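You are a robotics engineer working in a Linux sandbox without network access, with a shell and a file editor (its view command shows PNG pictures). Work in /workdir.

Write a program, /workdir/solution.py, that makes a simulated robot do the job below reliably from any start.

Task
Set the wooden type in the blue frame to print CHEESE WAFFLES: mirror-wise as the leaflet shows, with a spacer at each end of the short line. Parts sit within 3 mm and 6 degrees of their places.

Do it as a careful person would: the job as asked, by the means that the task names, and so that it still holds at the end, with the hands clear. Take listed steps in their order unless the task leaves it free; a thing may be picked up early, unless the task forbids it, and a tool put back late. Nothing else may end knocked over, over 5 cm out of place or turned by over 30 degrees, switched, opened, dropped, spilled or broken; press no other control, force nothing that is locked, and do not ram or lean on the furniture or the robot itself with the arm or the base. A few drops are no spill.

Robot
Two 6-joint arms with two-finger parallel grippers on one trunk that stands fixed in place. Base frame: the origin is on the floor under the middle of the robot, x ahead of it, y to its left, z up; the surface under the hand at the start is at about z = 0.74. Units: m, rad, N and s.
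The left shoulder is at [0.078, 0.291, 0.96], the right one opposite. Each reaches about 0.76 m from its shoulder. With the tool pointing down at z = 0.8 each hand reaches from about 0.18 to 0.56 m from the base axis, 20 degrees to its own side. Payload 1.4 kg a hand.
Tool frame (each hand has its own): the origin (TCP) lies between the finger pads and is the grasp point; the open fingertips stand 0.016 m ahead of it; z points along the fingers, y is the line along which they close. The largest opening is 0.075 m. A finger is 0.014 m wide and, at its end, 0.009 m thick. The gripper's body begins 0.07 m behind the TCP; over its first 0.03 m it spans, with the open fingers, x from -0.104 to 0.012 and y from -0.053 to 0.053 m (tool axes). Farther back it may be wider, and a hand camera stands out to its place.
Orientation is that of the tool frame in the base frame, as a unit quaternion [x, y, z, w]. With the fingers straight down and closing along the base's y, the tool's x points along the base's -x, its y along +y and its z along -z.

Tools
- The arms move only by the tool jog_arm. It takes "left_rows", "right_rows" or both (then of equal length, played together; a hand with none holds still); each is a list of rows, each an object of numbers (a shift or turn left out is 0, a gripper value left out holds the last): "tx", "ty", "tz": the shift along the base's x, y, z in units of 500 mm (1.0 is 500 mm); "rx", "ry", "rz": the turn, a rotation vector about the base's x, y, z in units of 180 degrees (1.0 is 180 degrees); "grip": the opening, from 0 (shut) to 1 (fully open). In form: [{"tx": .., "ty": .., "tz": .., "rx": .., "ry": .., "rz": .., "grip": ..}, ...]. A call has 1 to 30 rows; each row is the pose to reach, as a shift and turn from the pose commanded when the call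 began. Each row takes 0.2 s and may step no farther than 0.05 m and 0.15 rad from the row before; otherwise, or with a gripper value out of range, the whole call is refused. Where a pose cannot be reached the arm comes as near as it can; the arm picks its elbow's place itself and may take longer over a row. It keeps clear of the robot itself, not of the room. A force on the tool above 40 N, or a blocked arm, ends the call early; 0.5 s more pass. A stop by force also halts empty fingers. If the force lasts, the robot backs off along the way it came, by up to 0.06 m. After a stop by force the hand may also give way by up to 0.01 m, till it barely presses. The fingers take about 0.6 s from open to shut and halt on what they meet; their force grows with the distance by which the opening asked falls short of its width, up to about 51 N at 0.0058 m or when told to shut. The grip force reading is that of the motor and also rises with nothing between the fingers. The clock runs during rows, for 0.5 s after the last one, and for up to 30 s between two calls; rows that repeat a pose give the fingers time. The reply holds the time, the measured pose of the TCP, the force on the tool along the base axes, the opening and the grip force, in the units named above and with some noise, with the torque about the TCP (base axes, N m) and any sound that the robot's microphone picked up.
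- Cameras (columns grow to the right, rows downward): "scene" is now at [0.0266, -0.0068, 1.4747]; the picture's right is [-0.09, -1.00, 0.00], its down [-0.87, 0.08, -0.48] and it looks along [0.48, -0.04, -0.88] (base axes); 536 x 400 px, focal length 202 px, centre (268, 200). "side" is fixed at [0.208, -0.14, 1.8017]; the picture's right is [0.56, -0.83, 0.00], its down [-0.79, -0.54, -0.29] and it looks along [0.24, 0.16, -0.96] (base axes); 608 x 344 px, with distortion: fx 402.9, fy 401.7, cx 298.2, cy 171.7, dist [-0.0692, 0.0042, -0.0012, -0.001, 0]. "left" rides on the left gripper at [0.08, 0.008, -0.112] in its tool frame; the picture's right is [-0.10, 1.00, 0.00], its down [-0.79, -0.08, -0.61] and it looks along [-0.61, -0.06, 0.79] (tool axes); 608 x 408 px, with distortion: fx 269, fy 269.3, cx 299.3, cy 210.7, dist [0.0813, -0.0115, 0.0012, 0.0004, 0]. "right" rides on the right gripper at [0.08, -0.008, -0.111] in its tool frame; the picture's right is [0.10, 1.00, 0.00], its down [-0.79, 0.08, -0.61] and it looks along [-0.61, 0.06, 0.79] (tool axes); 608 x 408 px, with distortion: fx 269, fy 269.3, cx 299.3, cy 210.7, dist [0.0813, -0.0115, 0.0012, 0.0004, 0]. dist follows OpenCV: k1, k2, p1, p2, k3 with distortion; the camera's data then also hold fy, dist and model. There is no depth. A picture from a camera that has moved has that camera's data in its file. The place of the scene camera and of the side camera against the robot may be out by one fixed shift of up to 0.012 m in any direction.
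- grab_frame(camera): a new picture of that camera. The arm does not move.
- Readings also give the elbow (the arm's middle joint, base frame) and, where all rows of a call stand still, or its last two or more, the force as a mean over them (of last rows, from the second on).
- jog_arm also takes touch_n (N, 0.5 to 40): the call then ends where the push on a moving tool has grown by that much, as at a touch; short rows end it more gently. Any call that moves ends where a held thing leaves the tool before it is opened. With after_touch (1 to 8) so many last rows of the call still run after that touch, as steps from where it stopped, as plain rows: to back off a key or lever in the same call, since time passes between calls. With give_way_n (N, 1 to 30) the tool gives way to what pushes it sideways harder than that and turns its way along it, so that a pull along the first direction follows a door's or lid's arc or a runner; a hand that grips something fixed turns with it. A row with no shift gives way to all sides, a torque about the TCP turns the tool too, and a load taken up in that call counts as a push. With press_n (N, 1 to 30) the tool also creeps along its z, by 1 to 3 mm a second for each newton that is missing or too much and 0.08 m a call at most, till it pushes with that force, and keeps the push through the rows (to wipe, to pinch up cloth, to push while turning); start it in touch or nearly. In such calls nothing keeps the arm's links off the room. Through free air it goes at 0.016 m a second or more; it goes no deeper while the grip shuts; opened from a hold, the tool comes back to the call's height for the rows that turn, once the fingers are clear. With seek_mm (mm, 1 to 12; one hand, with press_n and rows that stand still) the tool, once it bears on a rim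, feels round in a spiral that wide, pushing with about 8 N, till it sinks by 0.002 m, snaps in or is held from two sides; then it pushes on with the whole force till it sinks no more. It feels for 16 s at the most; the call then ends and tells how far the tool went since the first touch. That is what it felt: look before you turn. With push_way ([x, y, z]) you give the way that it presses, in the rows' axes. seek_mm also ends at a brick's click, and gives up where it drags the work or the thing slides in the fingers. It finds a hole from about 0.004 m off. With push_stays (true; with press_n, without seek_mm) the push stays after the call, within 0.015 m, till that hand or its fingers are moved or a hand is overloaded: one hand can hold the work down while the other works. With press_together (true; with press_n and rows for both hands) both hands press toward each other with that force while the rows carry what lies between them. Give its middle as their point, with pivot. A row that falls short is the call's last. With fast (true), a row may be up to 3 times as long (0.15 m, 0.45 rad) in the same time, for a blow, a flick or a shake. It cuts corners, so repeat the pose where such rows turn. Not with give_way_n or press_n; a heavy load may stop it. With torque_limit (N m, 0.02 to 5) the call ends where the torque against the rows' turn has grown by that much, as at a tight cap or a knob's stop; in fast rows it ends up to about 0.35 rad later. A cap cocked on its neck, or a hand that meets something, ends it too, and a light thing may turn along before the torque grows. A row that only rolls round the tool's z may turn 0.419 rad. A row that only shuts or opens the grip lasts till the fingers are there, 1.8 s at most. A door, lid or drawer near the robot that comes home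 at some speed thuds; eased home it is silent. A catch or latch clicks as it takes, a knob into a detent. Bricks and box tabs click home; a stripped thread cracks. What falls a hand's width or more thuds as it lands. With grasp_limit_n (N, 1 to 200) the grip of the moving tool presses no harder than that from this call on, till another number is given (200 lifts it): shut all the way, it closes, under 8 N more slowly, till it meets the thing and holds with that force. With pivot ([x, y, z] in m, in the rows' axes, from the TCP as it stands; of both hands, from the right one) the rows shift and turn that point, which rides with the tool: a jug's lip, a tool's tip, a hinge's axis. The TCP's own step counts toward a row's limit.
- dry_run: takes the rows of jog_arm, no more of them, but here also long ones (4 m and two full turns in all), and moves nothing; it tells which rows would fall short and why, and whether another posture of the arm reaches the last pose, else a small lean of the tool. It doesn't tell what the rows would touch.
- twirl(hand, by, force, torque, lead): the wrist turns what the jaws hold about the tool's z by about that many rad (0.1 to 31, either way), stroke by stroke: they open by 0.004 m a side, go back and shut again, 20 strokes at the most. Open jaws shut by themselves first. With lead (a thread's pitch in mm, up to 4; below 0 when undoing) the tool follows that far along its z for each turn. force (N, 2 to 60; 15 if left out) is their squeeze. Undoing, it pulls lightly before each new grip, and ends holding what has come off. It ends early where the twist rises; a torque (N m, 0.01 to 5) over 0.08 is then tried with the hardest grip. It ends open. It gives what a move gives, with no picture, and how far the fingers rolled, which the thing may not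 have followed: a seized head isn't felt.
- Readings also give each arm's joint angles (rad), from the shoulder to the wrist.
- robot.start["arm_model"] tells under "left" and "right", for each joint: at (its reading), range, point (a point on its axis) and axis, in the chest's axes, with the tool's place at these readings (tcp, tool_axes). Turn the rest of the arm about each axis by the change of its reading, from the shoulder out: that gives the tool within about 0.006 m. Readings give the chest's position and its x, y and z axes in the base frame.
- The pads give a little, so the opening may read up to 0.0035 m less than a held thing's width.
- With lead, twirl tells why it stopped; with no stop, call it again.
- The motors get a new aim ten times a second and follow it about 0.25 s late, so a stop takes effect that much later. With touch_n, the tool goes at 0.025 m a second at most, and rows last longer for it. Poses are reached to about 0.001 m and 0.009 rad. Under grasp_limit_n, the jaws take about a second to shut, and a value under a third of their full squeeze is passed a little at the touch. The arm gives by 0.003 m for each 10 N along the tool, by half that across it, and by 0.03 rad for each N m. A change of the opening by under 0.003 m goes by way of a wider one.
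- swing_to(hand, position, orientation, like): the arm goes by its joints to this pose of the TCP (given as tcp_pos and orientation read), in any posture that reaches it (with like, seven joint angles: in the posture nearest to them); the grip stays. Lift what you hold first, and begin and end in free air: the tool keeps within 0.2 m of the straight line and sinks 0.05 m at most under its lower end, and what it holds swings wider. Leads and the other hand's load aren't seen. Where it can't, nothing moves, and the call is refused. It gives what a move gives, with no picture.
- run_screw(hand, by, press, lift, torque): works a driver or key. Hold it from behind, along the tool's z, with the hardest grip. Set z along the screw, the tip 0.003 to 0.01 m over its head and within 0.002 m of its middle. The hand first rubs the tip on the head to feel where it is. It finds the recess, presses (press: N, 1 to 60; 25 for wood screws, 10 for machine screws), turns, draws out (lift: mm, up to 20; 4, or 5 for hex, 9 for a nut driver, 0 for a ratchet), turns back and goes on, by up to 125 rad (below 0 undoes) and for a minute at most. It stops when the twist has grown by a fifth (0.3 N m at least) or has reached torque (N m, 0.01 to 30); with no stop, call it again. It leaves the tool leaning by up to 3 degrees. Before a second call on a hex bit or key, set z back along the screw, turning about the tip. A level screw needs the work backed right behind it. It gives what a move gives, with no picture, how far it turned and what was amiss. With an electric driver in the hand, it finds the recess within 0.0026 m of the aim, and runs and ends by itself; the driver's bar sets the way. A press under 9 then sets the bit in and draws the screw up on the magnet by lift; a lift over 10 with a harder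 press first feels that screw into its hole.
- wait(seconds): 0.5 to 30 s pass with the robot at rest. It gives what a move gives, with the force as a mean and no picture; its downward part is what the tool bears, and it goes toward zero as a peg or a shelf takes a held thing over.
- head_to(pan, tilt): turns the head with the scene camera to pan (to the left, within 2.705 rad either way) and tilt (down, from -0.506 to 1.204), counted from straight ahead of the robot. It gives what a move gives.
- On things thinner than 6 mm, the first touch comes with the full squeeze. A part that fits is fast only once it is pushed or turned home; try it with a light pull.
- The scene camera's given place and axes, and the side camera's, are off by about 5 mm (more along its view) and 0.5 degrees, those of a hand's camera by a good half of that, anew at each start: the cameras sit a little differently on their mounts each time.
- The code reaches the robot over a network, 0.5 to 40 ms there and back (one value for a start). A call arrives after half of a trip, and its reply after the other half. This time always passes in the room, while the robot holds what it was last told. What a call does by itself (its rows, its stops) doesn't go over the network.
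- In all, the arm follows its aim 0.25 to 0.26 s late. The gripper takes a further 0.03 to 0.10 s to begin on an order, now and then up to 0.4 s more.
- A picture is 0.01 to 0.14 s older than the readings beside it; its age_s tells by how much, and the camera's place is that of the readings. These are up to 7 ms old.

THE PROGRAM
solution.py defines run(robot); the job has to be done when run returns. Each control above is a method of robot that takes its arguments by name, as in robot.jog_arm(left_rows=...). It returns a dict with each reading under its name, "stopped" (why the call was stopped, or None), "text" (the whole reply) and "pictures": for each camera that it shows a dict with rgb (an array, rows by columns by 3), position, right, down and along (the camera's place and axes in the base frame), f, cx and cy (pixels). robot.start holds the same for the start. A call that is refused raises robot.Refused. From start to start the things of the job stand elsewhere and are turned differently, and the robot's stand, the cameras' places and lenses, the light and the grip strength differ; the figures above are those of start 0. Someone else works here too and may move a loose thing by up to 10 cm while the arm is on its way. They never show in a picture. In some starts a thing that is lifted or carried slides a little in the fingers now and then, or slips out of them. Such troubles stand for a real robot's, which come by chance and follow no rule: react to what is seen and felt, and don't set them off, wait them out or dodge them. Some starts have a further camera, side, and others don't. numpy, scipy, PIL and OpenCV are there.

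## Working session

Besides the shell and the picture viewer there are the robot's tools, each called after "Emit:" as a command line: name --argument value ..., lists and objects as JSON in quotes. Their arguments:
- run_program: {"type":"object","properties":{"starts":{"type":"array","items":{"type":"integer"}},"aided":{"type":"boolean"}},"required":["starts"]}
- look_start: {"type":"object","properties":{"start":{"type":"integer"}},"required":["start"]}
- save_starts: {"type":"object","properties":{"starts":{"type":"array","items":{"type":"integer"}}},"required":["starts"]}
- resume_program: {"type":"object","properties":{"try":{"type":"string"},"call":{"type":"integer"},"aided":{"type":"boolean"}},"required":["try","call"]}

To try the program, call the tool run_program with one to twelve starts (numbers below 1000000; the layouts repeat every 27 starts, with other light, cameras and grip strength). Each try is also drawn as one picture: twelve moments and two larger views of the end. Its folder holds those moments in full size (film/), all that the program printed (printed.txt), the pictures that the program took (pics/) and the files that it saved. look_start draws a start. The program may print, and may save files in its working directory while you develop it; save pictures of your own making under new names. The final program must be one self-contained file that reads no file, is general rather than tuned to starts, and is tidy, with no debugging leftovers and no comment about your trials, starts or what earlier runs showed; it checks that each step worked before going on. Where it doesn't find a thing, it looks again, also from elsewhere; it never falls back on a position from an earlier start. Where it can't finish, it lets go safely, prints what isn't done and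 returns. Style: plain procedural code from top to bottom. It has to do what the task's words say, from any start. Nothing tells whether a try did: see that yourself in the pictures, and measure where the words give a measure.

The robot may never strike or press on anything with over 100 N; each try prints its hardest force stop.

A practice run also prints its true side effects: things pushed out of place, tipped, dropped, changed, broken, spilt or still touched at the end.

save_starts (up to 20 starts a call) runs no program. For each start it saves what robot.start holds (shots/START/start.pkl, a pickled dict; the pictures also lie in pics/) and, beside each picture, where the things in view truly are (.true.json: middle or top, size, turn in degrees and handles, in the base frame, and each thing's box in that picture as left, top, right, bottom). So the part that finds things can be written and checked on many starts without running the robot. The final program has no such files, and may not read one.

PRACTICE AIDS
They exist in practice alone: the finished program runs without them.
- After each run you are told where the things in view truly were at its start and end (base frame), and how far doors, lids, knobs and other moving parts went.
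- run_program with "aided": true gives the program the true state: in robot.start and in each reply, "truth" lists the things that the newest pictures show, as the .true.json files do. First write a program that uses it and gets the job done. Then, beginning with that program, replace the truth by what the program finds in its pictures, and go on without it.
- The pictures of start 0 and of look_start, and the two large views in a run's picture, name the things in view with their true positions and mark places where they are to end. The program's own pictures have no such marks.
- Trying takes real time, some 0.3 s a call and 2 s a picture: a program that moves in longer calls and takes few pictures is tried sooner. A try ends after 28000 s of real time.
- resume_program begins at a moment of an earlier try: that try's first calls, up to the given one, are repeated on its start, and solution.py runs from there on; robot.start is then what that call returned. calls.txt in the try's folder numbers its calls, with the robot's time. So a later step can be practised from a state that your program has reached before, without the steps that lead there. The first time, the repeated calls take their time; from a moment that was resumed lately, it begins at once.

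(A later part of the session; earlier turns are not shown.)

View /workdir/view/side_0.png

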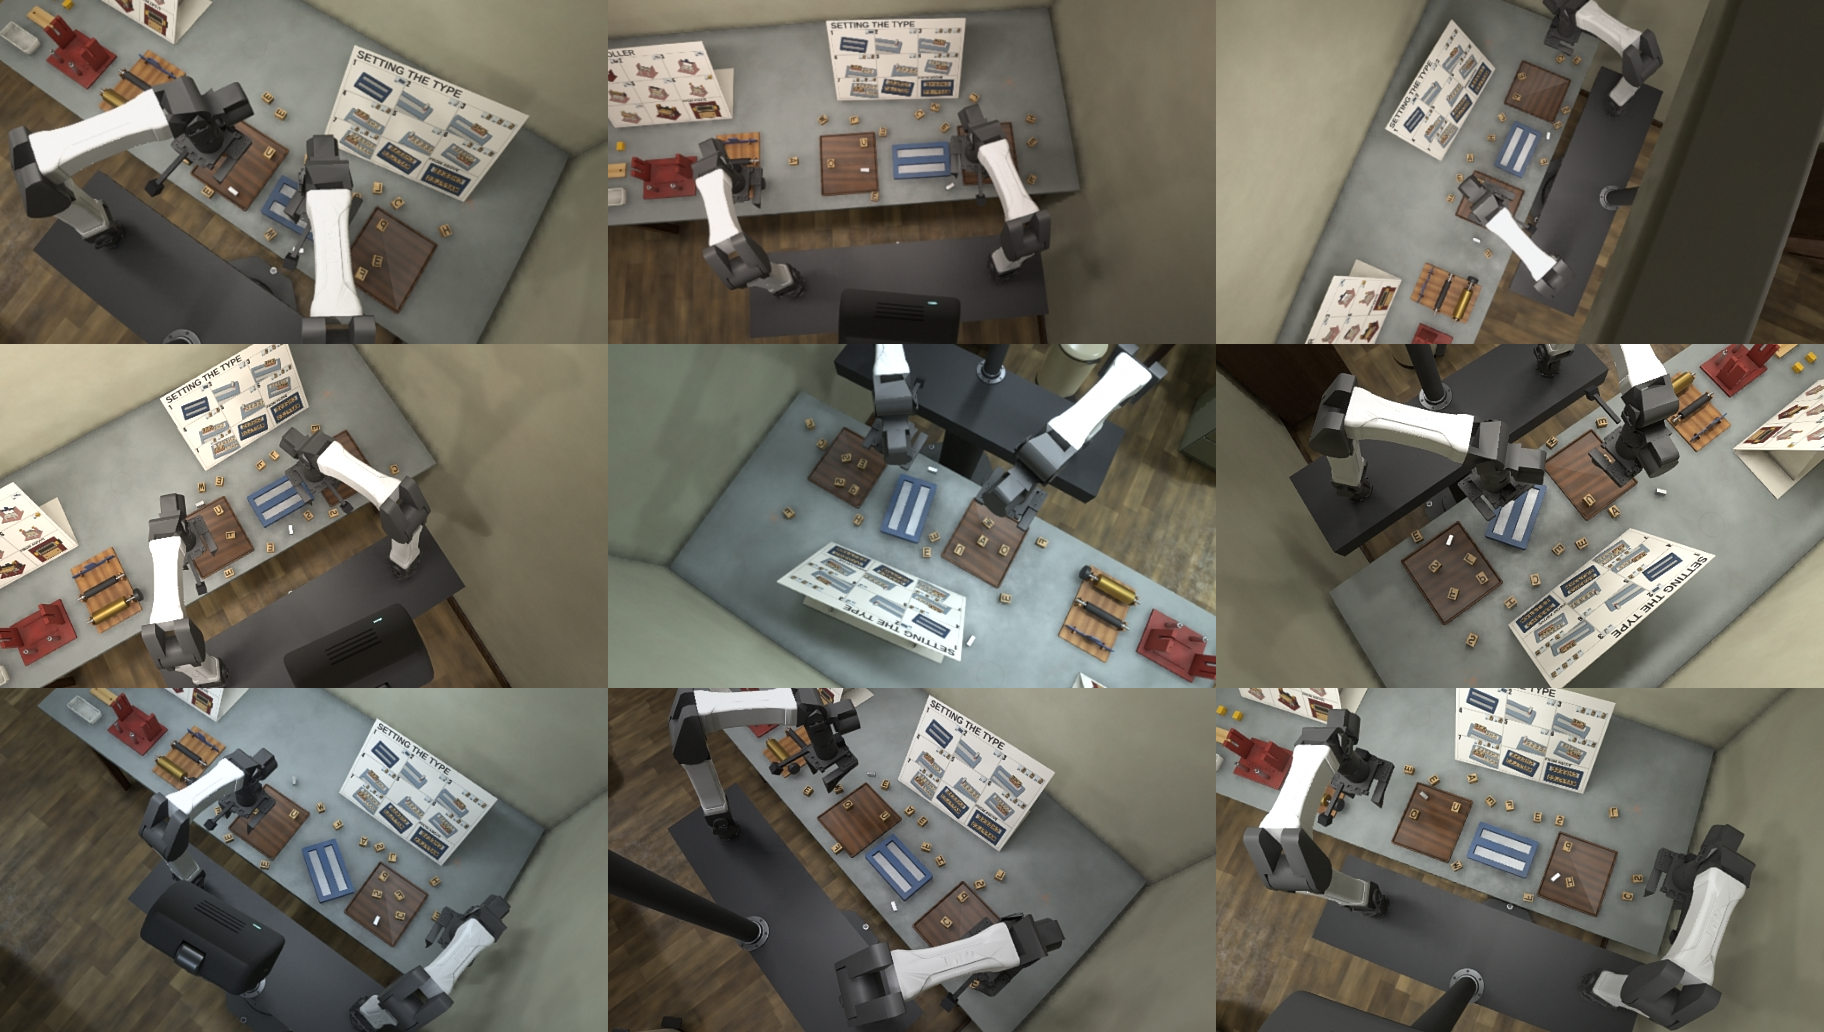

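View /workdir/view/side_1.png

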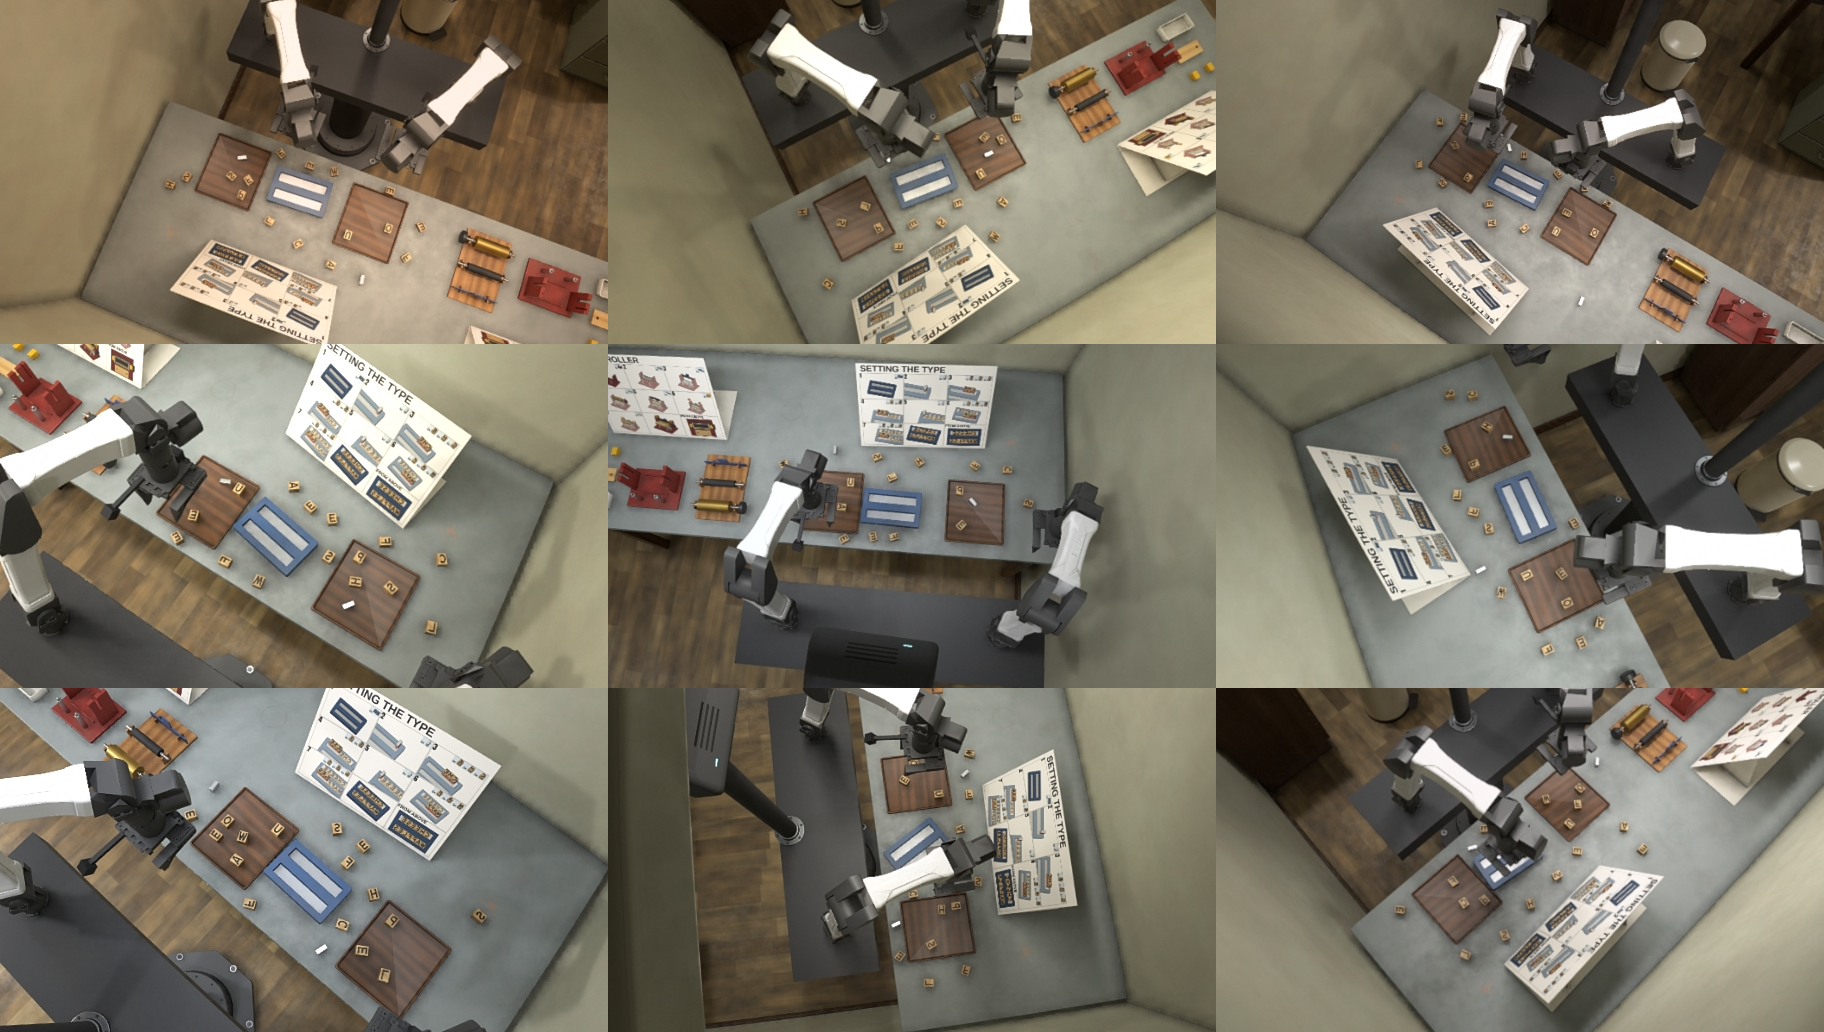

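View /workdir/view/side_2.png

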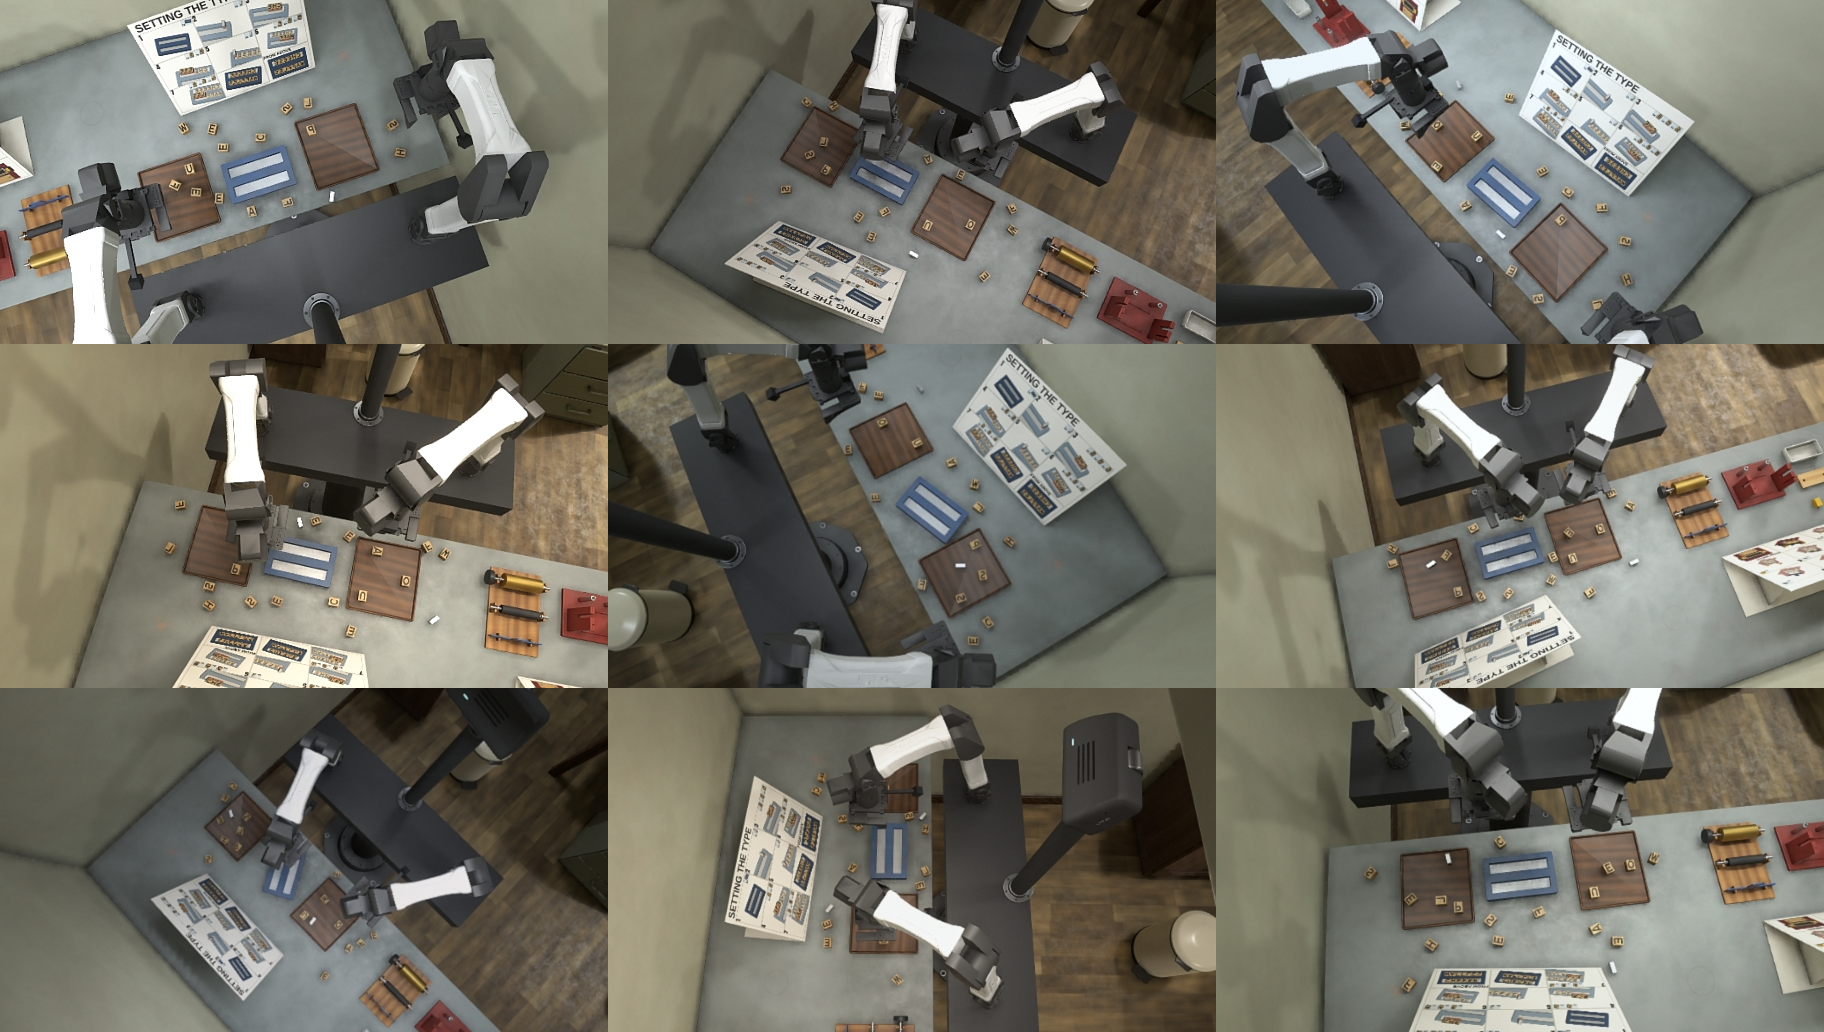

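View /workdir/runs/003_start1/pics/000_side.png

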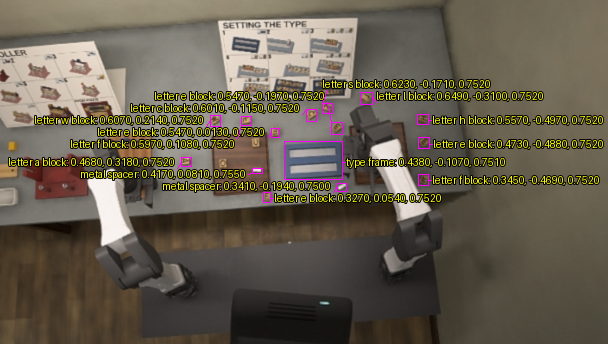

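```bash
cd /workdir; python3 -c "
import json,glob,pickle
import numpy as np, cv2
s=set()
for f in glob.glob('shots/*/pics/*.true.json'):
    j=json.load(open(f))
    s|=set(j.keys())
    for t in j['things']:
        s|=set(t.keys()); s.add(t['name'])
print(s)
im=cv2.imread('shots/13/pics/000_side.png')
cv2.imwrite('view/leaf.png',cv2.resize(im[10:115,240:400],None,fx=8,fy=8,interpolation=cv2.INTER_CUBIC))
for s in range(27):
    d=pickle.load(open(f'shots/{s}/start.pkl','rb'))
    print(s,d['left_tcp_pos'],d['right_tcp_pos'],d['head pan, tilt'],[(c,p['rgb'].shape,p['f'],p['cx'],p['cy']) for c,p in d['pictures'].items() if c in('left','scene')], d['pictures']['left']['dist'])
"
```

```text
{'letter e block', 'letter s block', 'things', 'size', 'centre', 'letter a block', 'type frame', 'letter f block', 'box', 'letter h block', 'letter l block', 'foot_top_z', 'time_s', 'yaw', 'name', 'letter w block', 'metal spacer', 'letter c block', 'tilt'}
0 [0.2968, 0.1568, 1.006] [0.3221, -0.0908, 0.9604] [-0.093, 1.066] [('scene', (400, 536, 3), 201.7, 268.0, 200.0), ('left', (408, 608, 3), 269.0, 299.3, 210.7)] [ 0.0813 -0.0115  0.0012  0.0004  0.    ]
1 [0.2906, 0.4102, 0.9572] [0.3214, -0.2263, 0.9858] [-0.162, 1.035] [('scene', (400, 536, 3), 227.9, 268.0, 200.0), ('left', (408, 608, 3), 269.0, 299.3, 210.7)] [ 0.0813 -0.0115  0.0012  0.0004  0.    ]
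2 [0.2781, 0.186, 1.0096] [0.2887, -0.4178, 0.9554] [-0.204, 1.145] [('scene', (400, 536, 3), 210.0, 268.0, 200.0), ('left', (408, 608, 3), 269.0, 299.3, 210.7)] [ 0.0813 -0.0115  0.0012  0.0004  0.    ]
3 [0.3511, 0.1841, 0.9596] [0.3429, -0.1942, 0.9577] [-0.106, 1.052] [('scene', (400, 536, 3), 215.2, 268.0, 200.0), ('left', (408, 608, 3), 269.0, 299.3, 210.7)] [ 0.0813 -0.0115  0.0012  0.0004  0.    ]
4 [0.3311, 0.2184, 0.9848] [0.3223, -0.0794, 0.9604] [0.019, 1.031] [('scene', (400, 536, 3), 240.9, 268.0, 200.0), ('left', (408, 608, 3), 269.0, 299.3, 210.7)] [ 0.0813 -0.0115  0.0012  0.0004  0.    ]
5 [0.3701, 0.2206, 0.9596] [0.2658, -0.0479, 0.9594] [0.065, 1.127] [('scene', (400, 536, 3), 202.1, 268.0, 200.0), ('left', (408, 608, 3), 269.0, 299.3, 210.7)] [ 0.0813 -0.0115  0.0012  0.0004  0.    ]
6 [0.2781, 0.2842, 0.9604] [0.3091, -0.3667, 0.9562] [0.126, 1.08] [('scene', (400, 536, 3), 243.3, 268.0, 200.0), ('left', (408, 608, 3), 269.0, 299.3, 210.7)] [ 0.0813 -0.0115  0.0012  0.0004  0.    ]
7 [0.3443, 0.1936, 0.9574] [0.2818, -0.4285, 0.9769] [-0.215, 1.073] [('scene', (400, 536, 3), 250.4, 268.0, 200.0), ('left', (408, 608, 3), 269.0, 299.3, 210.7)] [ 0.0813 -0.0115  0.0012  0.0004  0.    ]
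8 [0.3038, 0.3949, 0.9577] [0.3116, -0.3639, 0.9805] [0.07, 1.157] [('scene', (400, 536, 3), 261.9, 268.0, 200.0), ('left', (408, 608, 3), 269.0, 299.3, 210.7)] [ 0.0813 -0.0115  0.0012  0.0004  0.    ]
9 [0.2894, 0.166, 0.9852] [0.3106, -0.1191, 0.9593] [-0.038, 1.033] [('scene', (400, 536, 3), 199.7, 268.0, 200.0), ('left', (408, 608, 3), 269.0, 299.3, 210.7)] [ 0.0813 -0.0115  0.0012  0.0004  0.    ]
10 [0.3054, 0.1411, 0.9594] [0.3029, -0.1364, 1.0036] [-0.106, 1.023] [('scene', (400, 536, 3), 217.6, 268.0, 200.0), ('left', (408, 608, 3), 269.0, 299.3, 210.7)] [ 0.0813 -0.0115  0.0012  0.0004  0.    ]
11 [0.2682, 0.0423, 0.9619] [0.325, -0.2248, 1.0036] [-0.216, 1.087] [('scene', (400, 536, 3), 261.4, 268.0, 200.0), ('left', (408, 608, 3), 269.0, 299.3, 210.7)] [ 0.0813 -0.0115  0.0012  0.0004  0.    ]
12 [0.3686, 0.2102, 0.9594] [0.2814, -0.436, 0.9558] [-0.131, 1.019] [('scene', (400, 536, 3), 241.6, 268.0, 200.0), ('left', (408, 608, 3), 269.0, 299.3, 210.7)] [ 0.0813 -0.0115  0.0012  0.0004  0.    ]
13 [0.3207, 0.2303, 0.9577] [0.2909, -0.4152, 0.9539] [-0.051, 1.044] [('scene', (400, 536, 3), 265.4, 268.0, 200.0), ('left', (408, 608, 3), 269.0, 299.3, 210.7)] [ 0.0813 -0.0115  0.0012  0.0004  0.    ]
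14 [0.3168, 0.111, 0.9583] [0.2492, -0.481, 0.9564] [-0.202, 1.026] [('scene', (400, 536, 3), 278.0, 268.0, 200.0), ('left', (408, 608, 3), 269.0, 299.3, 210.7)] [ 0.0813 -0.0115  0.0012  0.0004  0.    ]
15 [0.3035, 0.1375, 0.9582] [0.2639, -0.4572, 1.0112] [-0.312, 0.833] [('scene', (400, 536, 3), 203.7, 268.0, 200.0), ('left', (408, 608, 3), 269.0, 299.3, 210.7)] [ 0.0813 -0.0115  0.0012  0.0004  0.    ]
16 [0.3113, 0.1136, 0.9942] [0.3437, -0.198, 0.96] [-0.209, 1.127] [('scene', (400, 536, 3), 201.1, 268.0, 200.0), ('left', (408, 608, 3), 269.0, 299.3, 210.7)] [ 0.0813 -0.0115  0.0012  0.0004  0.    ]
17 [0.265, 0.0674, 0.9913] [0.3669, -0.2197, 0.9591] [-0.361, 1.093] [('scene', (400, 536, 3), 226.4, 268.0, 200.0), ('left', (408, 608, 3), 269.0, 299.3, 210.7)] [ 0.0813 -0.0115  0.0012  0.0004  0.    ]
18 [0.2553, 0.3045, 0.9575] [0.3091, -0.3689, 0.9548] [0.14, 1.133] [('scene', (400, 536, 3), 210.8, 268.0, 200.0), ('left', (408, 608, 3), 269.0, 299.3, 210.7)] [ 0.0813 -0.0115  0.0012  0.0004  0.    ]
19 [0.2625, 0.0664, 0.9854] [0.3513, -0.1757, 0.9595] [-0.281, 1.061] [('scene', (400, 536, 3), 208.5, 268.0, 200.0), ('left', (408, 608, 3), 269.0, 299.3, 210.7)] [ 0.0813 -0.0115  0.0012  0.0004  0.    ]
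20 [0.3161, 0.2383, 0.9593] [0.2838, -0.4339, 0.958] [-0.091, 1.068] [('scene', (400, 536, 3), 211.3, 268.0, 200.0), ('left', (408, 608, 3), 269.0, 299.3, 210.7)] [ 0.0813 -0.0115  0.0012  0.0004  0.    ]
21 [0.2632, 0.0678, 0.9813] [0.3377, -0.2044, 0.9587] [-0.286, 1.089] [('scene', (400, 536, 3), 224.4, 268.0, 200.0), ('left', (408, 608, 3), 269.0, 299.3, 210.7)] [ 0.0813 -0.0115  0.0012  0.0004  0.    ]
22 [0.3404, 0.2045, 0.96] [0.266, -0.4536, 0.9581] [-0.127, 1.014] [('scene', (400, 536, 3), 221.2, 268.0, 200.0), ('left', (408, 608, 3), 269.0, 299.3, 210.7)] [ 0.0813 -0.0115  0.0012  0.0004  0.    ]
23 [0.2663, 0.0635, 0.9596] [0.2996, -0.1455, 1.0122] [-0.225, 1.094] [('scene', (400, 536, 3), 263.7, 268.0, 200.0), ('left', (408, 608, 3), 269.0, 299.3, 210.7)] [ 0.0813 -0.0115  0.0012  0.0004  0.    ]
24 [0.3056, 0.128, 0.9594] [0.3531, -0.172, 0.9595] [-0.197, 1.066] [('scene', (400, 536, 3), 271.7, 268.0, 200.0), ('left', (408, 608, 3), 269.0, 299.3, 210.7)] [ 0.0813 -0.0115  0.0012  0.0004  0.    ]
25 [0.3132, 0.1175, 0.958] [0.3425, -0.1928, 0.9585] [-0.129, 1.098] [('scene', (400, 536, 3), 275.7, 268.0, 200.0), ('left', (408, 608, 3), 269.0, 299.3, 210.7)] [ 0.0813 -0.0115  0.0012  0.0004  0.    ]
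26 [0.3011, 0.1451, 0.9886] [0.2595, -0.0724, 1.0072] [-0.063, 1.035] [('scene', (400, 536, 3), 229.6, 268.0, 200.0), ('left', (408, 608, 3), 269.0, 299.3, 210.7)] [ 0.0813 -0.0115  0.0012  0.0004  0.    ]
```

View /workdir/view/leaf.png

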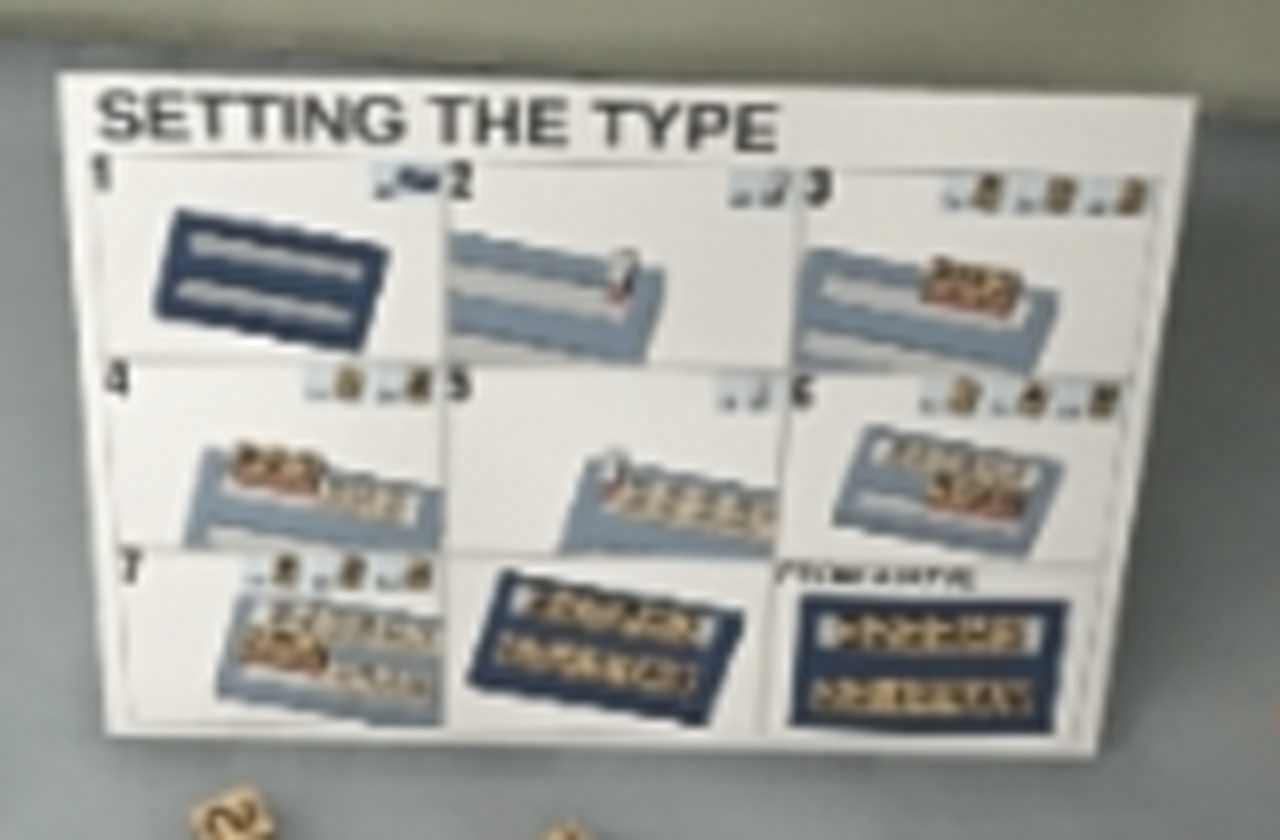

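```bash
cd /workdir; mkdir -p exp; cat > solution.py <<'EOF'
import numpy as np, pickle, time, os, sys
from scipy.spatial.transform import Rotation as R
LOG=[]
def rec(tag,r,**k):
    LOG.append(dict(tag=tag,r=r,**k)); return r
def run(robot):
    print(os.getcwd(), sys.version, os.cpu_count())
    print([a for a in dir(robot) if not a.startswith('_')])
    s=robot.start
    print(s.keys())
    print(s['arm_model'])
    rec('start',s)
    t=time.time()
    r=rec('jog',robot.jog_arm(right_rows=[{'tx':0.02}]))
    print(time.time()-t, r['text'], r.keys(), list(r['pictures']))
    t=time.time()
    r=rec('grab',robot.grab_frame(camera='right'))
    print(time.time()-t, r['text'], r.keys(), list(r['pictures']))
    t=time.time()
    r=robot.dry_run(right_rows=[{'tx':0.9},{'tx':0.1,'rz':0.9}])
    print(time.time()-t, r)
    t=time.time()
    r=rec('swing',robot.swing_to(hand='left',position=[0.3,0.35,0.98],orientation=[0,1,0,0]))
    print(time.time()-t, r['text'])
    for p in [[0.38,-0.034,0.92],[0.38,-0.034,0.85],[0.38,-0.034,0.80]]:
        t=time.time()
        r=rec('swing',robot.swing_to(hand='right',position=p,orientation=[0,1,0,0]))
        print(time.time()-t, r['time_s'],r['right_tcp_pos'],r['right_orientation'],r['right_joint angles'])
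        r=rec('grab',robot.grab_frame(camera='right'))
    for a in [45,90,-45,-90]:
        q=(R.from_euler('z',a,degrees=True)*R.from_quat([0,1,0,0])).as_quat()
        t=time.time()
        r=rec('swing',robot.swing_to(hand='right',position=[0.38,-0.034,0.83],orientation=list(map(float,q))))
        print(time.time()-t, r['time_s'],r['right_tcp_pos'],r['right_orientation'],r['right_joint angles'])
        r=rec('grab',robot.grab_frame(camera='right'))
    r=rec('swing',robot.swing_to(hand='right',position=[0.38,-0.1,0.9],orientation=[0,1,0,0]))
    q=(R.from_euler('y',-20,degrees=True)*R.from_quat([0,1,0,0])).as_quat()
    r=rec('swing',robot.swing_to(hand='right',position=[0.55,-0.2,0.86],orientation=list(map(float,q))))
    r=rec('grab',robot.grab_frame(camera='right'))
    r=rec('jog',robot.jog_arm(right_rows=[{'grip':0.37}]))
    r=rec('grab',robot.grab_frame(camera='right'))
    r=rec('jog',robot.jog_arm(right_rows=[{'grip':0.0}]))
    r=rec('grab',robot.grab_frame(camera='right'))
    pickle.dump(LOG,open('log.pkl','wb'))
EOF
```

```text
(no output)
```

Emit:
run_program --starts '[0]' --aided true

```text
start 0: the program crashed; ended at 8 s after 17 calls; force stops 0; side effects: none; picture: runs/004_start0/film.png
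truly, at the start (base frame, m): type frame middle [0.381, -0.034, 0.751], turned 95.0 degrees; letter c block middle [0.538, -0.233, 0.752], turned 70.0 degrees; letter h block middle [0.544, -0.376, 0.752], turned -35.0 degrees; letter e block middle [0.28, 0.204, 0.752], turned 179.0 degrees; letter e block middle [0.375, -0.265, 0.757], turned 109.0 degrees; letter s block middle [0.487, -0.134, 0.752], turned -71.0 degrees; letter e block middle [0.577, 0.172, 0.752], turned -176.0 degrees; letter w block middle [0.281, 0.0, 0.752], turned 74.0 degrees; letter a block middle [0.507, 0.03, 0.752], turned -62.0 degrees; letter f block middle [0.327, -0.249, 0.757], turned -84.0 degrees; letter f block middle [0.322, 0.31, 0.752], turned 3.0 degrees; letter l block middle [0.543, -0.168, 0.752], turned -62.0 degrees; letter e block middle [0.598, 0.232, 0.752], turned 172.0 degrees; letter s block middle [0.499, -0.026, 0.752], turned -162.0 degrees; metal spacer middle [0.288, -0.082, 0.75], turned -156.0 degrees; metal spacer middle [0.319, 0.147, 0.755], turned -3.0 degrees
truly, at the end (base frame, m): type frame middle [0.381, -0.034, 0.751], turned 95.0 degrees; letter c block middle [0.538, -0.233, 0.752], turned 70.0 degrees; letter h block middle [0.544, -0.376, 0.752], turned -35.0 degrees; letter e block middle [0.28, 0.204, 0.752], turned 179.0 degrees; letter e block middle [0.375, -0.265, 0.757], turned 109.0 degrees; letter s block middle [0.487, -0.134, 0.752], turned -71.0 degrees; letter e block middle [0.577, 0.172, 0.752], turned -176.0 degrees; letter w block middle [0.281, 0.0, 0.752], turned 74.0 degrees; letter a block middle [0.507, 0.03, 0.752], turned -62.0 degrees; letter f block middle [0.327, -0.249, 0.757], turned -84.0 degrees;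 letter f block middle [0.322, 0.31, 0.752], turned 3.0 degrees; letter l block middle [0.543, -0.168, 0.752], turned -62.0 degrees; letter e block middle [0.598, 0.232, 0.752], turned 172.0 degrees; metal spacer middle [0.288, -0.082, 0.75], turned -156.0 degrees; metal spacer middle [0.319, 0.147, 0.755], turned -3.0 degrees; letter u block middle [0.462, 0.129, 0.757], turned -89.0 degrees
 'yaw': -156.0, 'tilt': 0, 'foot_top_z': [0.74, 0.76]}, {'name': 'metal spacer', 'centre': [0.319, 0.147, 0.755], 'size': [0.011, 0.028, 0.02], 'yaw': -3.0, 'tilt': 0, 'foot_top_z': [0.745, 0.765]}], 'pictures': {}}
1.4570972919464111 time_s: 1.9
left_tcp_pos: [0.3001, 0.3499, 0.9801]
left_orientation: [-0.026, 1.0, 0.006, -0.012]
left_force: [6.1, 0.8, 2.8]
left_moment: [0.07, 0.11, 0.04]
left_finger_gap: 0.0751
left_grasp_force: 0.1
left_joint angles: [-0.173, 0.079, 0.0, 1.747, 1.339, 1.587, -0.12]
left_elbow: [0.0993, 0.3043, 1.2197]
right_tcp_pos: [0.3287, -0.0904, 0.9616]
right_orientation: [-0.004, 1.0, -0.003, 0.008]
right_force: [-7.3, -4.7, -3.5]
right_moment: [0.03, -0.03, -0.08]
right_finger_gap: 0.0749
right_grasp_force: 0.0
right_joint angles: [0.595, 0.394, 0.0, 1.422, 1.314, 1.585, 0.586]
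right_elbow: [0.1602, -0.2335, 1.2038]
chest position: [0.0002, -0.0004, 0.9611]
chest axes: [[1.0, 0.0001, 0.0], [-0.0001, 1.0, 0.0], [0.0, 0.0, 1.0]]
head pan, tilt: [-0.093, 1.066]
1.236295223236084 2.9 [0.3808, -0.0385, 0.9176] [-0.007, 1.0, -0.004, 0.004] [0.628, 0.735, 0.0, 1.066, 1.337, 1.581, 0.613]
0.9459512233734131 3.8 [0.3767, -0.0389, 0.8581] [-0.005, 1.0, -0.01, -0.006] [0.63, 0.77, 0.0, 1.246, 1.147, 1.581, 0.62]
0.9132082462310791 4.6 [0.3796, -0.0362, 0.8077] [-0.005, 1.0, -0.008, -0.002] [0.63, 0.833, 0.0, 1.337, 0.984, 1.581, 0.621]
1.145115613937378 5.5 [0.3797, -0.0327, 0.8285] [-0.347, 0.938, -0.002, 0.009] [0.702, 0.831, 0.0, 1.257, 1.042, 1.581, -0.007]
1.0514700412750244 6.5 [0.3733, -0.0397, 0.8185] [-0.678, 0.735, -0.004, -0.023] [0.768, 0.82, 0.0, 1.332, 1.037, 1.58, -0.723]
1.5069661140441895 8.0 [0.3742, -0.0388, 0.8192] [0.343, 0.939, -0.015, -0.006] [0.593, 0.721, 0.0, 1.491, 0.962, 1.578, 1.293]
Traceback (most recent call last):
  File "solution.py", line 33, in run
    r=rec('swing',robot.swing_to(hand='right',position=[0.38,-0.034,0.83],orientation=list(map(float,q))))
                  ~~~~~~~~~~~~~~^^^^^^^^^^^^^^^^^^^^^^^^^^^^^^^^^^^^^^^^^^^^^^^^^^^^^^^^^^^^^^^^^^^^^^^^^
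Refused: it found no way there; nothing moved
```

```bash
cd /workdir; ls -R runs/004_start0; cat runs/004_start0/calls.txt; cut -c1-2500 runs/004_start0/printed.txt | head -70
```

```text
runs/004_start0:
calls.txt
film
film.png
pics
printed.txt
solution.py

runs/004_start0/film:
00_0s.png
01_0s.png
02_0s.png
03_6s.png
04_6s.png
05_6s.png
06_6s.png
07_6s.png
08_6s.png
09_8s.png
10_8s.png
11_8s.png

runs/004_start0/pics:
000_left.json
000_left.png
000_right.json
000_right.png
000_scene.json
000_scene.png
000_side.json
000_side.png
002_right.json
002_right.png
006_right.json
006_right.png
008_right.json
008_right.png
010_right.json
010_right.png
013_right.json
013_right.png
015_right.json
015_right.png
017_right.json
017_right.png
1 0.8 s jog_arm
2 0.8 s grab_frame
3 0.8 s dry_run
4 1.9 s swing_to
5 2.9 s swing_to
6 2.9 s grab_frame
7 3.8 s swing_to
8 3.8 s grab_frame
9 4.6 s swing_to
10 4.6 s grab_frame
11 5.5 s swing_to
12 5.5 s grab_frame
13 6.5 s swing_to
14 6.5 s grab_frame
15 8.0 s swing_to
16 8.0 s grab_frame
/workdir/runs/004_start0 3.13.15 (main, Aug  5 2026, 12:25:43) [GCC 15.3.0] 2
['Refused', 'start']
dict_keys(['stopped', 'text', 'time_s', 'left_tcp_pos', 'left_orientation', 'left_force', 'left_moment', 'left_finger_gap', 'left_grasp_force', 'left_joint angles', 'left_elbow', 'right_tcp_pos', 'right_orientation', 'right_force', 'right_moment', 'right_finger_gap', 'right_grasp_force', 'right_joint angles', 'right_elbow', 'chest position', 'chest axes', 'head pan, tilt', 'truth', 'pictures', 'arm_model'])
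{'left': {'at': [0.47944, 0.16546, 0.0, 1.54113, 1.42942, 1.58581, 0.46461], 'range': [[-2.58309, 3.01942], [-1.53589, 2.05949], [0.0, 0.0], [0.03491, 3.05433], [-1.53589, 1.53589], [0.03491, 3.10669], [-2.05949, 2.05949]], 'point': [[0.06, 0.3, -0.0409], [0.0777, 0.2908, 0.0], [0.0777, 0.2908, 0.0], [0.1163, 0.2707, 0.2604], [0.3389, 0.155, 0.2867], [0.3743, 0.1366, 0.2129], [0.3397, 0.1552, 0.1774]], 'axis': [[0.0, 0.0, -1.0], [0.4613, 0.8872, 0.0], [0.0, 0.0, 0.0], [0.4613, 0.8872, 0.0], [0.4613, 0.8872, 0.0], [0.8872, -0.4613, 0.0056], [-0.0119, -0.0108, 0.9999]], 'slides': [False, False, False, False, False, False, False], 'tcp': [0.2973, 0.1572, 0.0459], 'tool_axes': [[-0.9998, 0.015, -0.0118], [0.0148, 0.9998, 0.011], [0.0119, 0.0108, -0.9999]]}, 'right': {'at': [0.60511, 0.37996, 0.0, 1.45072, 1.31109, 1.58371, 0.5894], 'range': [[-2.58309, 3.01942], [-1.53589, 2.05949], [0.0, 0.0], [0.03491, 3.05433], [-1.53589, 1.53589], [0.03491, 3.10669], [-2.05949, 2.05949]], 'point': [[0.06, -0.3, -0.0409], [0.0764, -0.2886, 0.0], [0.0764, -0.2886, 0.0], [0.157, -0.2329, 0.2452], [0.3644, -0.0894, 0.2402], [0.3969, -0.067, 0.1662], [0.3646, -0.0898, 0.1309]], 'axis': [[0.0, 0.0, 1.0], [-0.5689, 0.8224, 0.0], [0.0, 0.0, 0.0], [-0.5689, 0.8224, 0.0], [-0.5689, 0.8224, 0.0], [-0.8224, -0.5689, 0.0002], [0.0072, -0.0107, -0.9999]], 'slides': [False, False, False, False, False, False, False], 'tcp': [0.3216, -0.0919, -0.0004], 'tool_axes': [[-0.9999, -0.0158, -0.007], [-0.0158, 0.9998, -0.0108], [0.0072, -0.0107, -0.9999]]}}
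0.9985411167144775 time_s: 0.8
left_tcp_pos: [0.297, 0.1567, 1.006]
left_orientation: [0.007, 1.0, 0.006, 0.006]
left_force: [0.4, -0.2, 0.4]
left_moment: [-0.01, 0.01, -0.02]
left_finger_gap: 0.0751
left_grasp_force: 0.0
left_joint angles: [0.48, 0.166, 0.0, 1.541, 1.429, 1.587, 0.464]
left_elbow: [0.1152, 0.2699, 1.2174]
right_tcp_pos: [0.3285, -0.0901, 0.9618]
right_orientation: [-0.004, 1.0, -0.003, 0.009]
right_force: [-7.5, -3.3, -2.9]
right_moment: [0.03, -0.02, -0.08]
right_finger_gap: 0.0749
right_grasp_force: 0.0
right_joint angles: [0.597, 0.393, 0.0, 1.422, 1.314, 1.585, 0.588]
right_elbow: [0.1602, -0.2335, 1.2038]
right joints allow a turn about the tool's z of: [1.396, -2.793]
chest position: [0.0002, -0.0004, 0.9611]
chest axes: [[1.0, 0.0, 0.0], [0.0, 1.0, 0.0], [0.0, 0.0, 1.0]]
head pan, tilt: [-0.093, 1.066] dict_keys(['stopped', 'text', 'time_s', 'left_tcp_pos', 'left_orientation', 'left_force', 'left_moment', 'left_finger_gap', 'left_grasp_force', 'left_joint angles', 'left_elbow', 'right_tcp_pos', 'right_orientation', 'right_force', 'right_moment', 'right_finger_gap', 'right_grasp_force', 'right_joint angles', 'right_elbow', "right joints allow a turn about the tool's z of", 'chest position', 'chest axes', 'head pan, tilt', 'truth', 'pictures']) []
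1.497016429901123 taken dict_keys(['stopped', 'text', 'taken', 'truth', 'pictures']) ['right']
0.5736289024353027 {'stopped': None, 'text': 'right hand would fall short: row 1, 2 (row 1: joint 4 at its end (1 is at the shoulder); short by 0.364 m and 0.0 rad; no clear posture reaches the last pose from here; it does with the tool turned by [-0.227, -0.122, 0.0] rad about the base axes)', 'right hand would fall short': 'row 1, 2 (row 1: joint 4 at its end (1 is at the shoulder); short by 0.364 m and 0.0 rad; no clear posture reaches the last pose from here; it does with the tool turned by [-0.227, -0.122, 0.0] rad about the base axes)', 'truth': [{'name': 'type frame', 'centre': [0.381, -0.034, 0.751], 'size': [0.188, 0.116, 0.022], 'yaw': 95.0, 'tilt': 0, 'foot_top_z': [0.74, 0.762]}, {'name': 'letter c block', 'centre': [0.538, -0.233, 0.752], 'size': [0.022, 0.028, 0.023], 'yaw': 70.0, 'tilt': 0, 'foot_top_z': [0.74, 0.763]}, {'name': 'letter h block', 'centre': [0.544, -0.376, 0.752], 'size': [0.022, 0.028, 0.023], 'yaw': -35.0, 'tilt': 0, 'foot_top_z': [0.74, 0.763]}, {'name': 'letter e block', 'centre': [0.28, 0.204, 0.752], 'size': [0.022, 0.028, 0.023], 'yaw': 179.0, 'tilt': 0, 'foot_top_z': [0.74, 0.763]}, {'name': 'letter e block', 'centre': [0.375, -0.265, 0.757], 'size': [0.022, 0.028, 0.023], 'yaw': 109.0, 'tilt': 0, 'foot_top_z': [0.745, 0.768]}, {'name': 'letter s block', 'centre': [0.487, -0.134, 0.752], 'size': [0.022, 0.028, 0.023], 'yaw': -71.0, 'tilt': 0, 'foot_top_z': [0.74, 0.763]}, {'name': 'letter e block', 'centre': [0.577, 0.172, 0.752], 'size': [0.022, 0.028, 0.023], 'yaw': -176.0, 'tilt': 0, 'foot_top_z': [0.74, 0.763]}, {'name': 'letter w block', 'centre': [0.281, 0.0, 0.752], 'size': [0.022, 0.028, 0.023], 'yaw': 74.0, 'tilt': 0, 'foot_top_z':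 [0.74, 0.763]}, {'name': 'letter a block', 'centre': [0.507, 0.03, 0.752], 'size': [0.022, 0.028, 0.023], 'yaw': -62.0, 'tilt': 0, 'foot_top_z': [0.74, 0.763]}, {'name': 'letter f block', 'centre': [0.327, -0.249, 0.757], 'size': [0.022, 0.028, 0.023], 'yaw': -84.0, 'tilt': 0, 'foot_top_z': [0.745, 0.768]}, {'name': 'letter f block', 'centre': [0.322, 0.31, 0.752], 'size': [0.022, 0.028, 0.023], 'yaw': 3.0, 'tilt': 0, 'foot_top_z': [0.74, 0.763]}, {'name': 'letter l block', 'centre': [0.543, -0.168, 0.752], 'size': [0.022, 0.028, 0.023], 'yaw': -62.0, 'tilt': 0, 'foot_top_z': [0.74, 0.763]}, {'name': 'letter e block', 'centre': [0.598, 0.232, 0.752], 'size': [0.022, 0.028, 0.023], 'yaw': 172.0, 'tilt': 0, 'foot_top_z': [0.74, 0.763]}, {'name': 'letter s block', 'centre': [0.499, -0
1.4570972919464111 time_s: 1.9
left_tcp_pos: [0.3001, 0.3499, 0.9801]
left_orientation: [-0.026, 1.0, 0.006, -0.012]
left_force: [6.1, 0.8, 2.8]
left_moment: [0.07, 0.11, 0.04]
left_finger_gap: 0.0751
left_grasp_force: 0.1
left_joint angles: [-0.173, 0.079, 0.0, 1.747, 1.339, 1.587, -0.12]
left_elbow: [0.0993, 0.3043, 1.2197]
right_tcp_pos: [0.3287, -0.0904, 0.9616]
right_orientation: [-0.004, 1.0, -0.003, 0.008]
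right_force: [-7.3, -4.7, -3.5]
right_moment: [0.03, -0.03, -0.08]
right_finger_gap: 0.0749
right_grasp_force: 0.0
right_joint angles: [0.595, 0.394, 0.0, 1.422, 1.314, 1.585, 0.586]
right_elbow: [0.1602, -0.2335, 1.2038]
chest position: [0.0002, -0.0004, 0.9611]
chest axes: [[1.0, 0.0001, 0.0], [-0.0001, 1.0, 0.0], [0.0, 0.0, 1.0]]
head pan, tilt: [-0.093, 1.066]
1.236295223236084 2.9 [0.3808, -0.0385, 0.9176] [-0.007, 1.0, -0.004, 0.004] [0.628, 0.735, 0.0, 1.066, 1.337, 1.581, 0.613]
0.9459512233734131 3.8 [0.3767, -0.0389, 0.8581] [-0.005, 1.0, -0.01, -0.006] [0.63, 0.77, 0.0, 1.246, 1.147, 1.581, 0.62]
0.9132082462310791 4.6 [0.3796, -0.0362, 0.8077] [-0.005, 1.0, -0.008, -0.002] [0.63, 0.833, 0.0, 1.337, 0.984, 1.581, 0.621]
1.145115613937378 5.5 [0.3797, -0.0327, 0.8285] [-0.347, 0.938, -0.002, 0.009] [0.702, 0.831, 0.0, 1.257, 1.042, 1.581, -0.007]
1.0514700412750244 6.5 [0.3733, -0.0397, 0.8185] [-0.678, 0.735, -0.004, -0.023] [0.768, 0.82, 0.0, 1.332, 1.037, 1.58, -0.723]
1.5069661140441895 8.0 [0.3742, -0.0388, 0.8192] [0.343, 0.939, -0.015, -0.006] [0.593, 0.721, 0.0, 1.491, 0.962, 1.578, 1.293]
Traceback (most recent call last):
  File "solution.py", line 33, in run
    r=rec('swing',robot.swing_to(hand='right',position=[0.38,-0.034,0.83],orientation=list(map(float,q))))
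                  ~~~~~~~~~~~~~~^^^^^^^^^^^^^^^^^^^^^^^^^^^^^^^^^^^^^^^^^^^^^^^^^^^^^^^^^^^^^^^^^^^^^^^^^
Refused: it found no way there; nothing moved
```

```bash
cd /workdir; python3 -c "
import cv2, numpy as np
ims=[cv2.imread(f'runs/004_start0/pics/{n}_right.png') for n in ['006','008','010','013','015','017']]
cv2.imwrite('view/a.png',np.vstack([np.hstack(ims[:3]),np.hstack(ims[3:])]))
cv2.imwrite('view/b.png',cv2.resize(ims[2],None,fx=2.5,fy=2.5,interpolation=cv2.INTER_CUBIC))
"; cat runs/004_start0/pics/010_right.json
```

```text
{"position": [0.2994, -0.0452, 0.9209], "right": [-0.1078, 0.9941, -0.0148], "down": [0.7883, 0.0945, 0.608], "along": [0.6058, 0.0538, -0.7938], "f": 269.0, "cx": 299.3, "cy": 210.7, "fy": 269.3, "dist": [0.0813, -0.0115, 0.0012, 0.0004, 0], "model": "radial", "age_s": 0.034}
```

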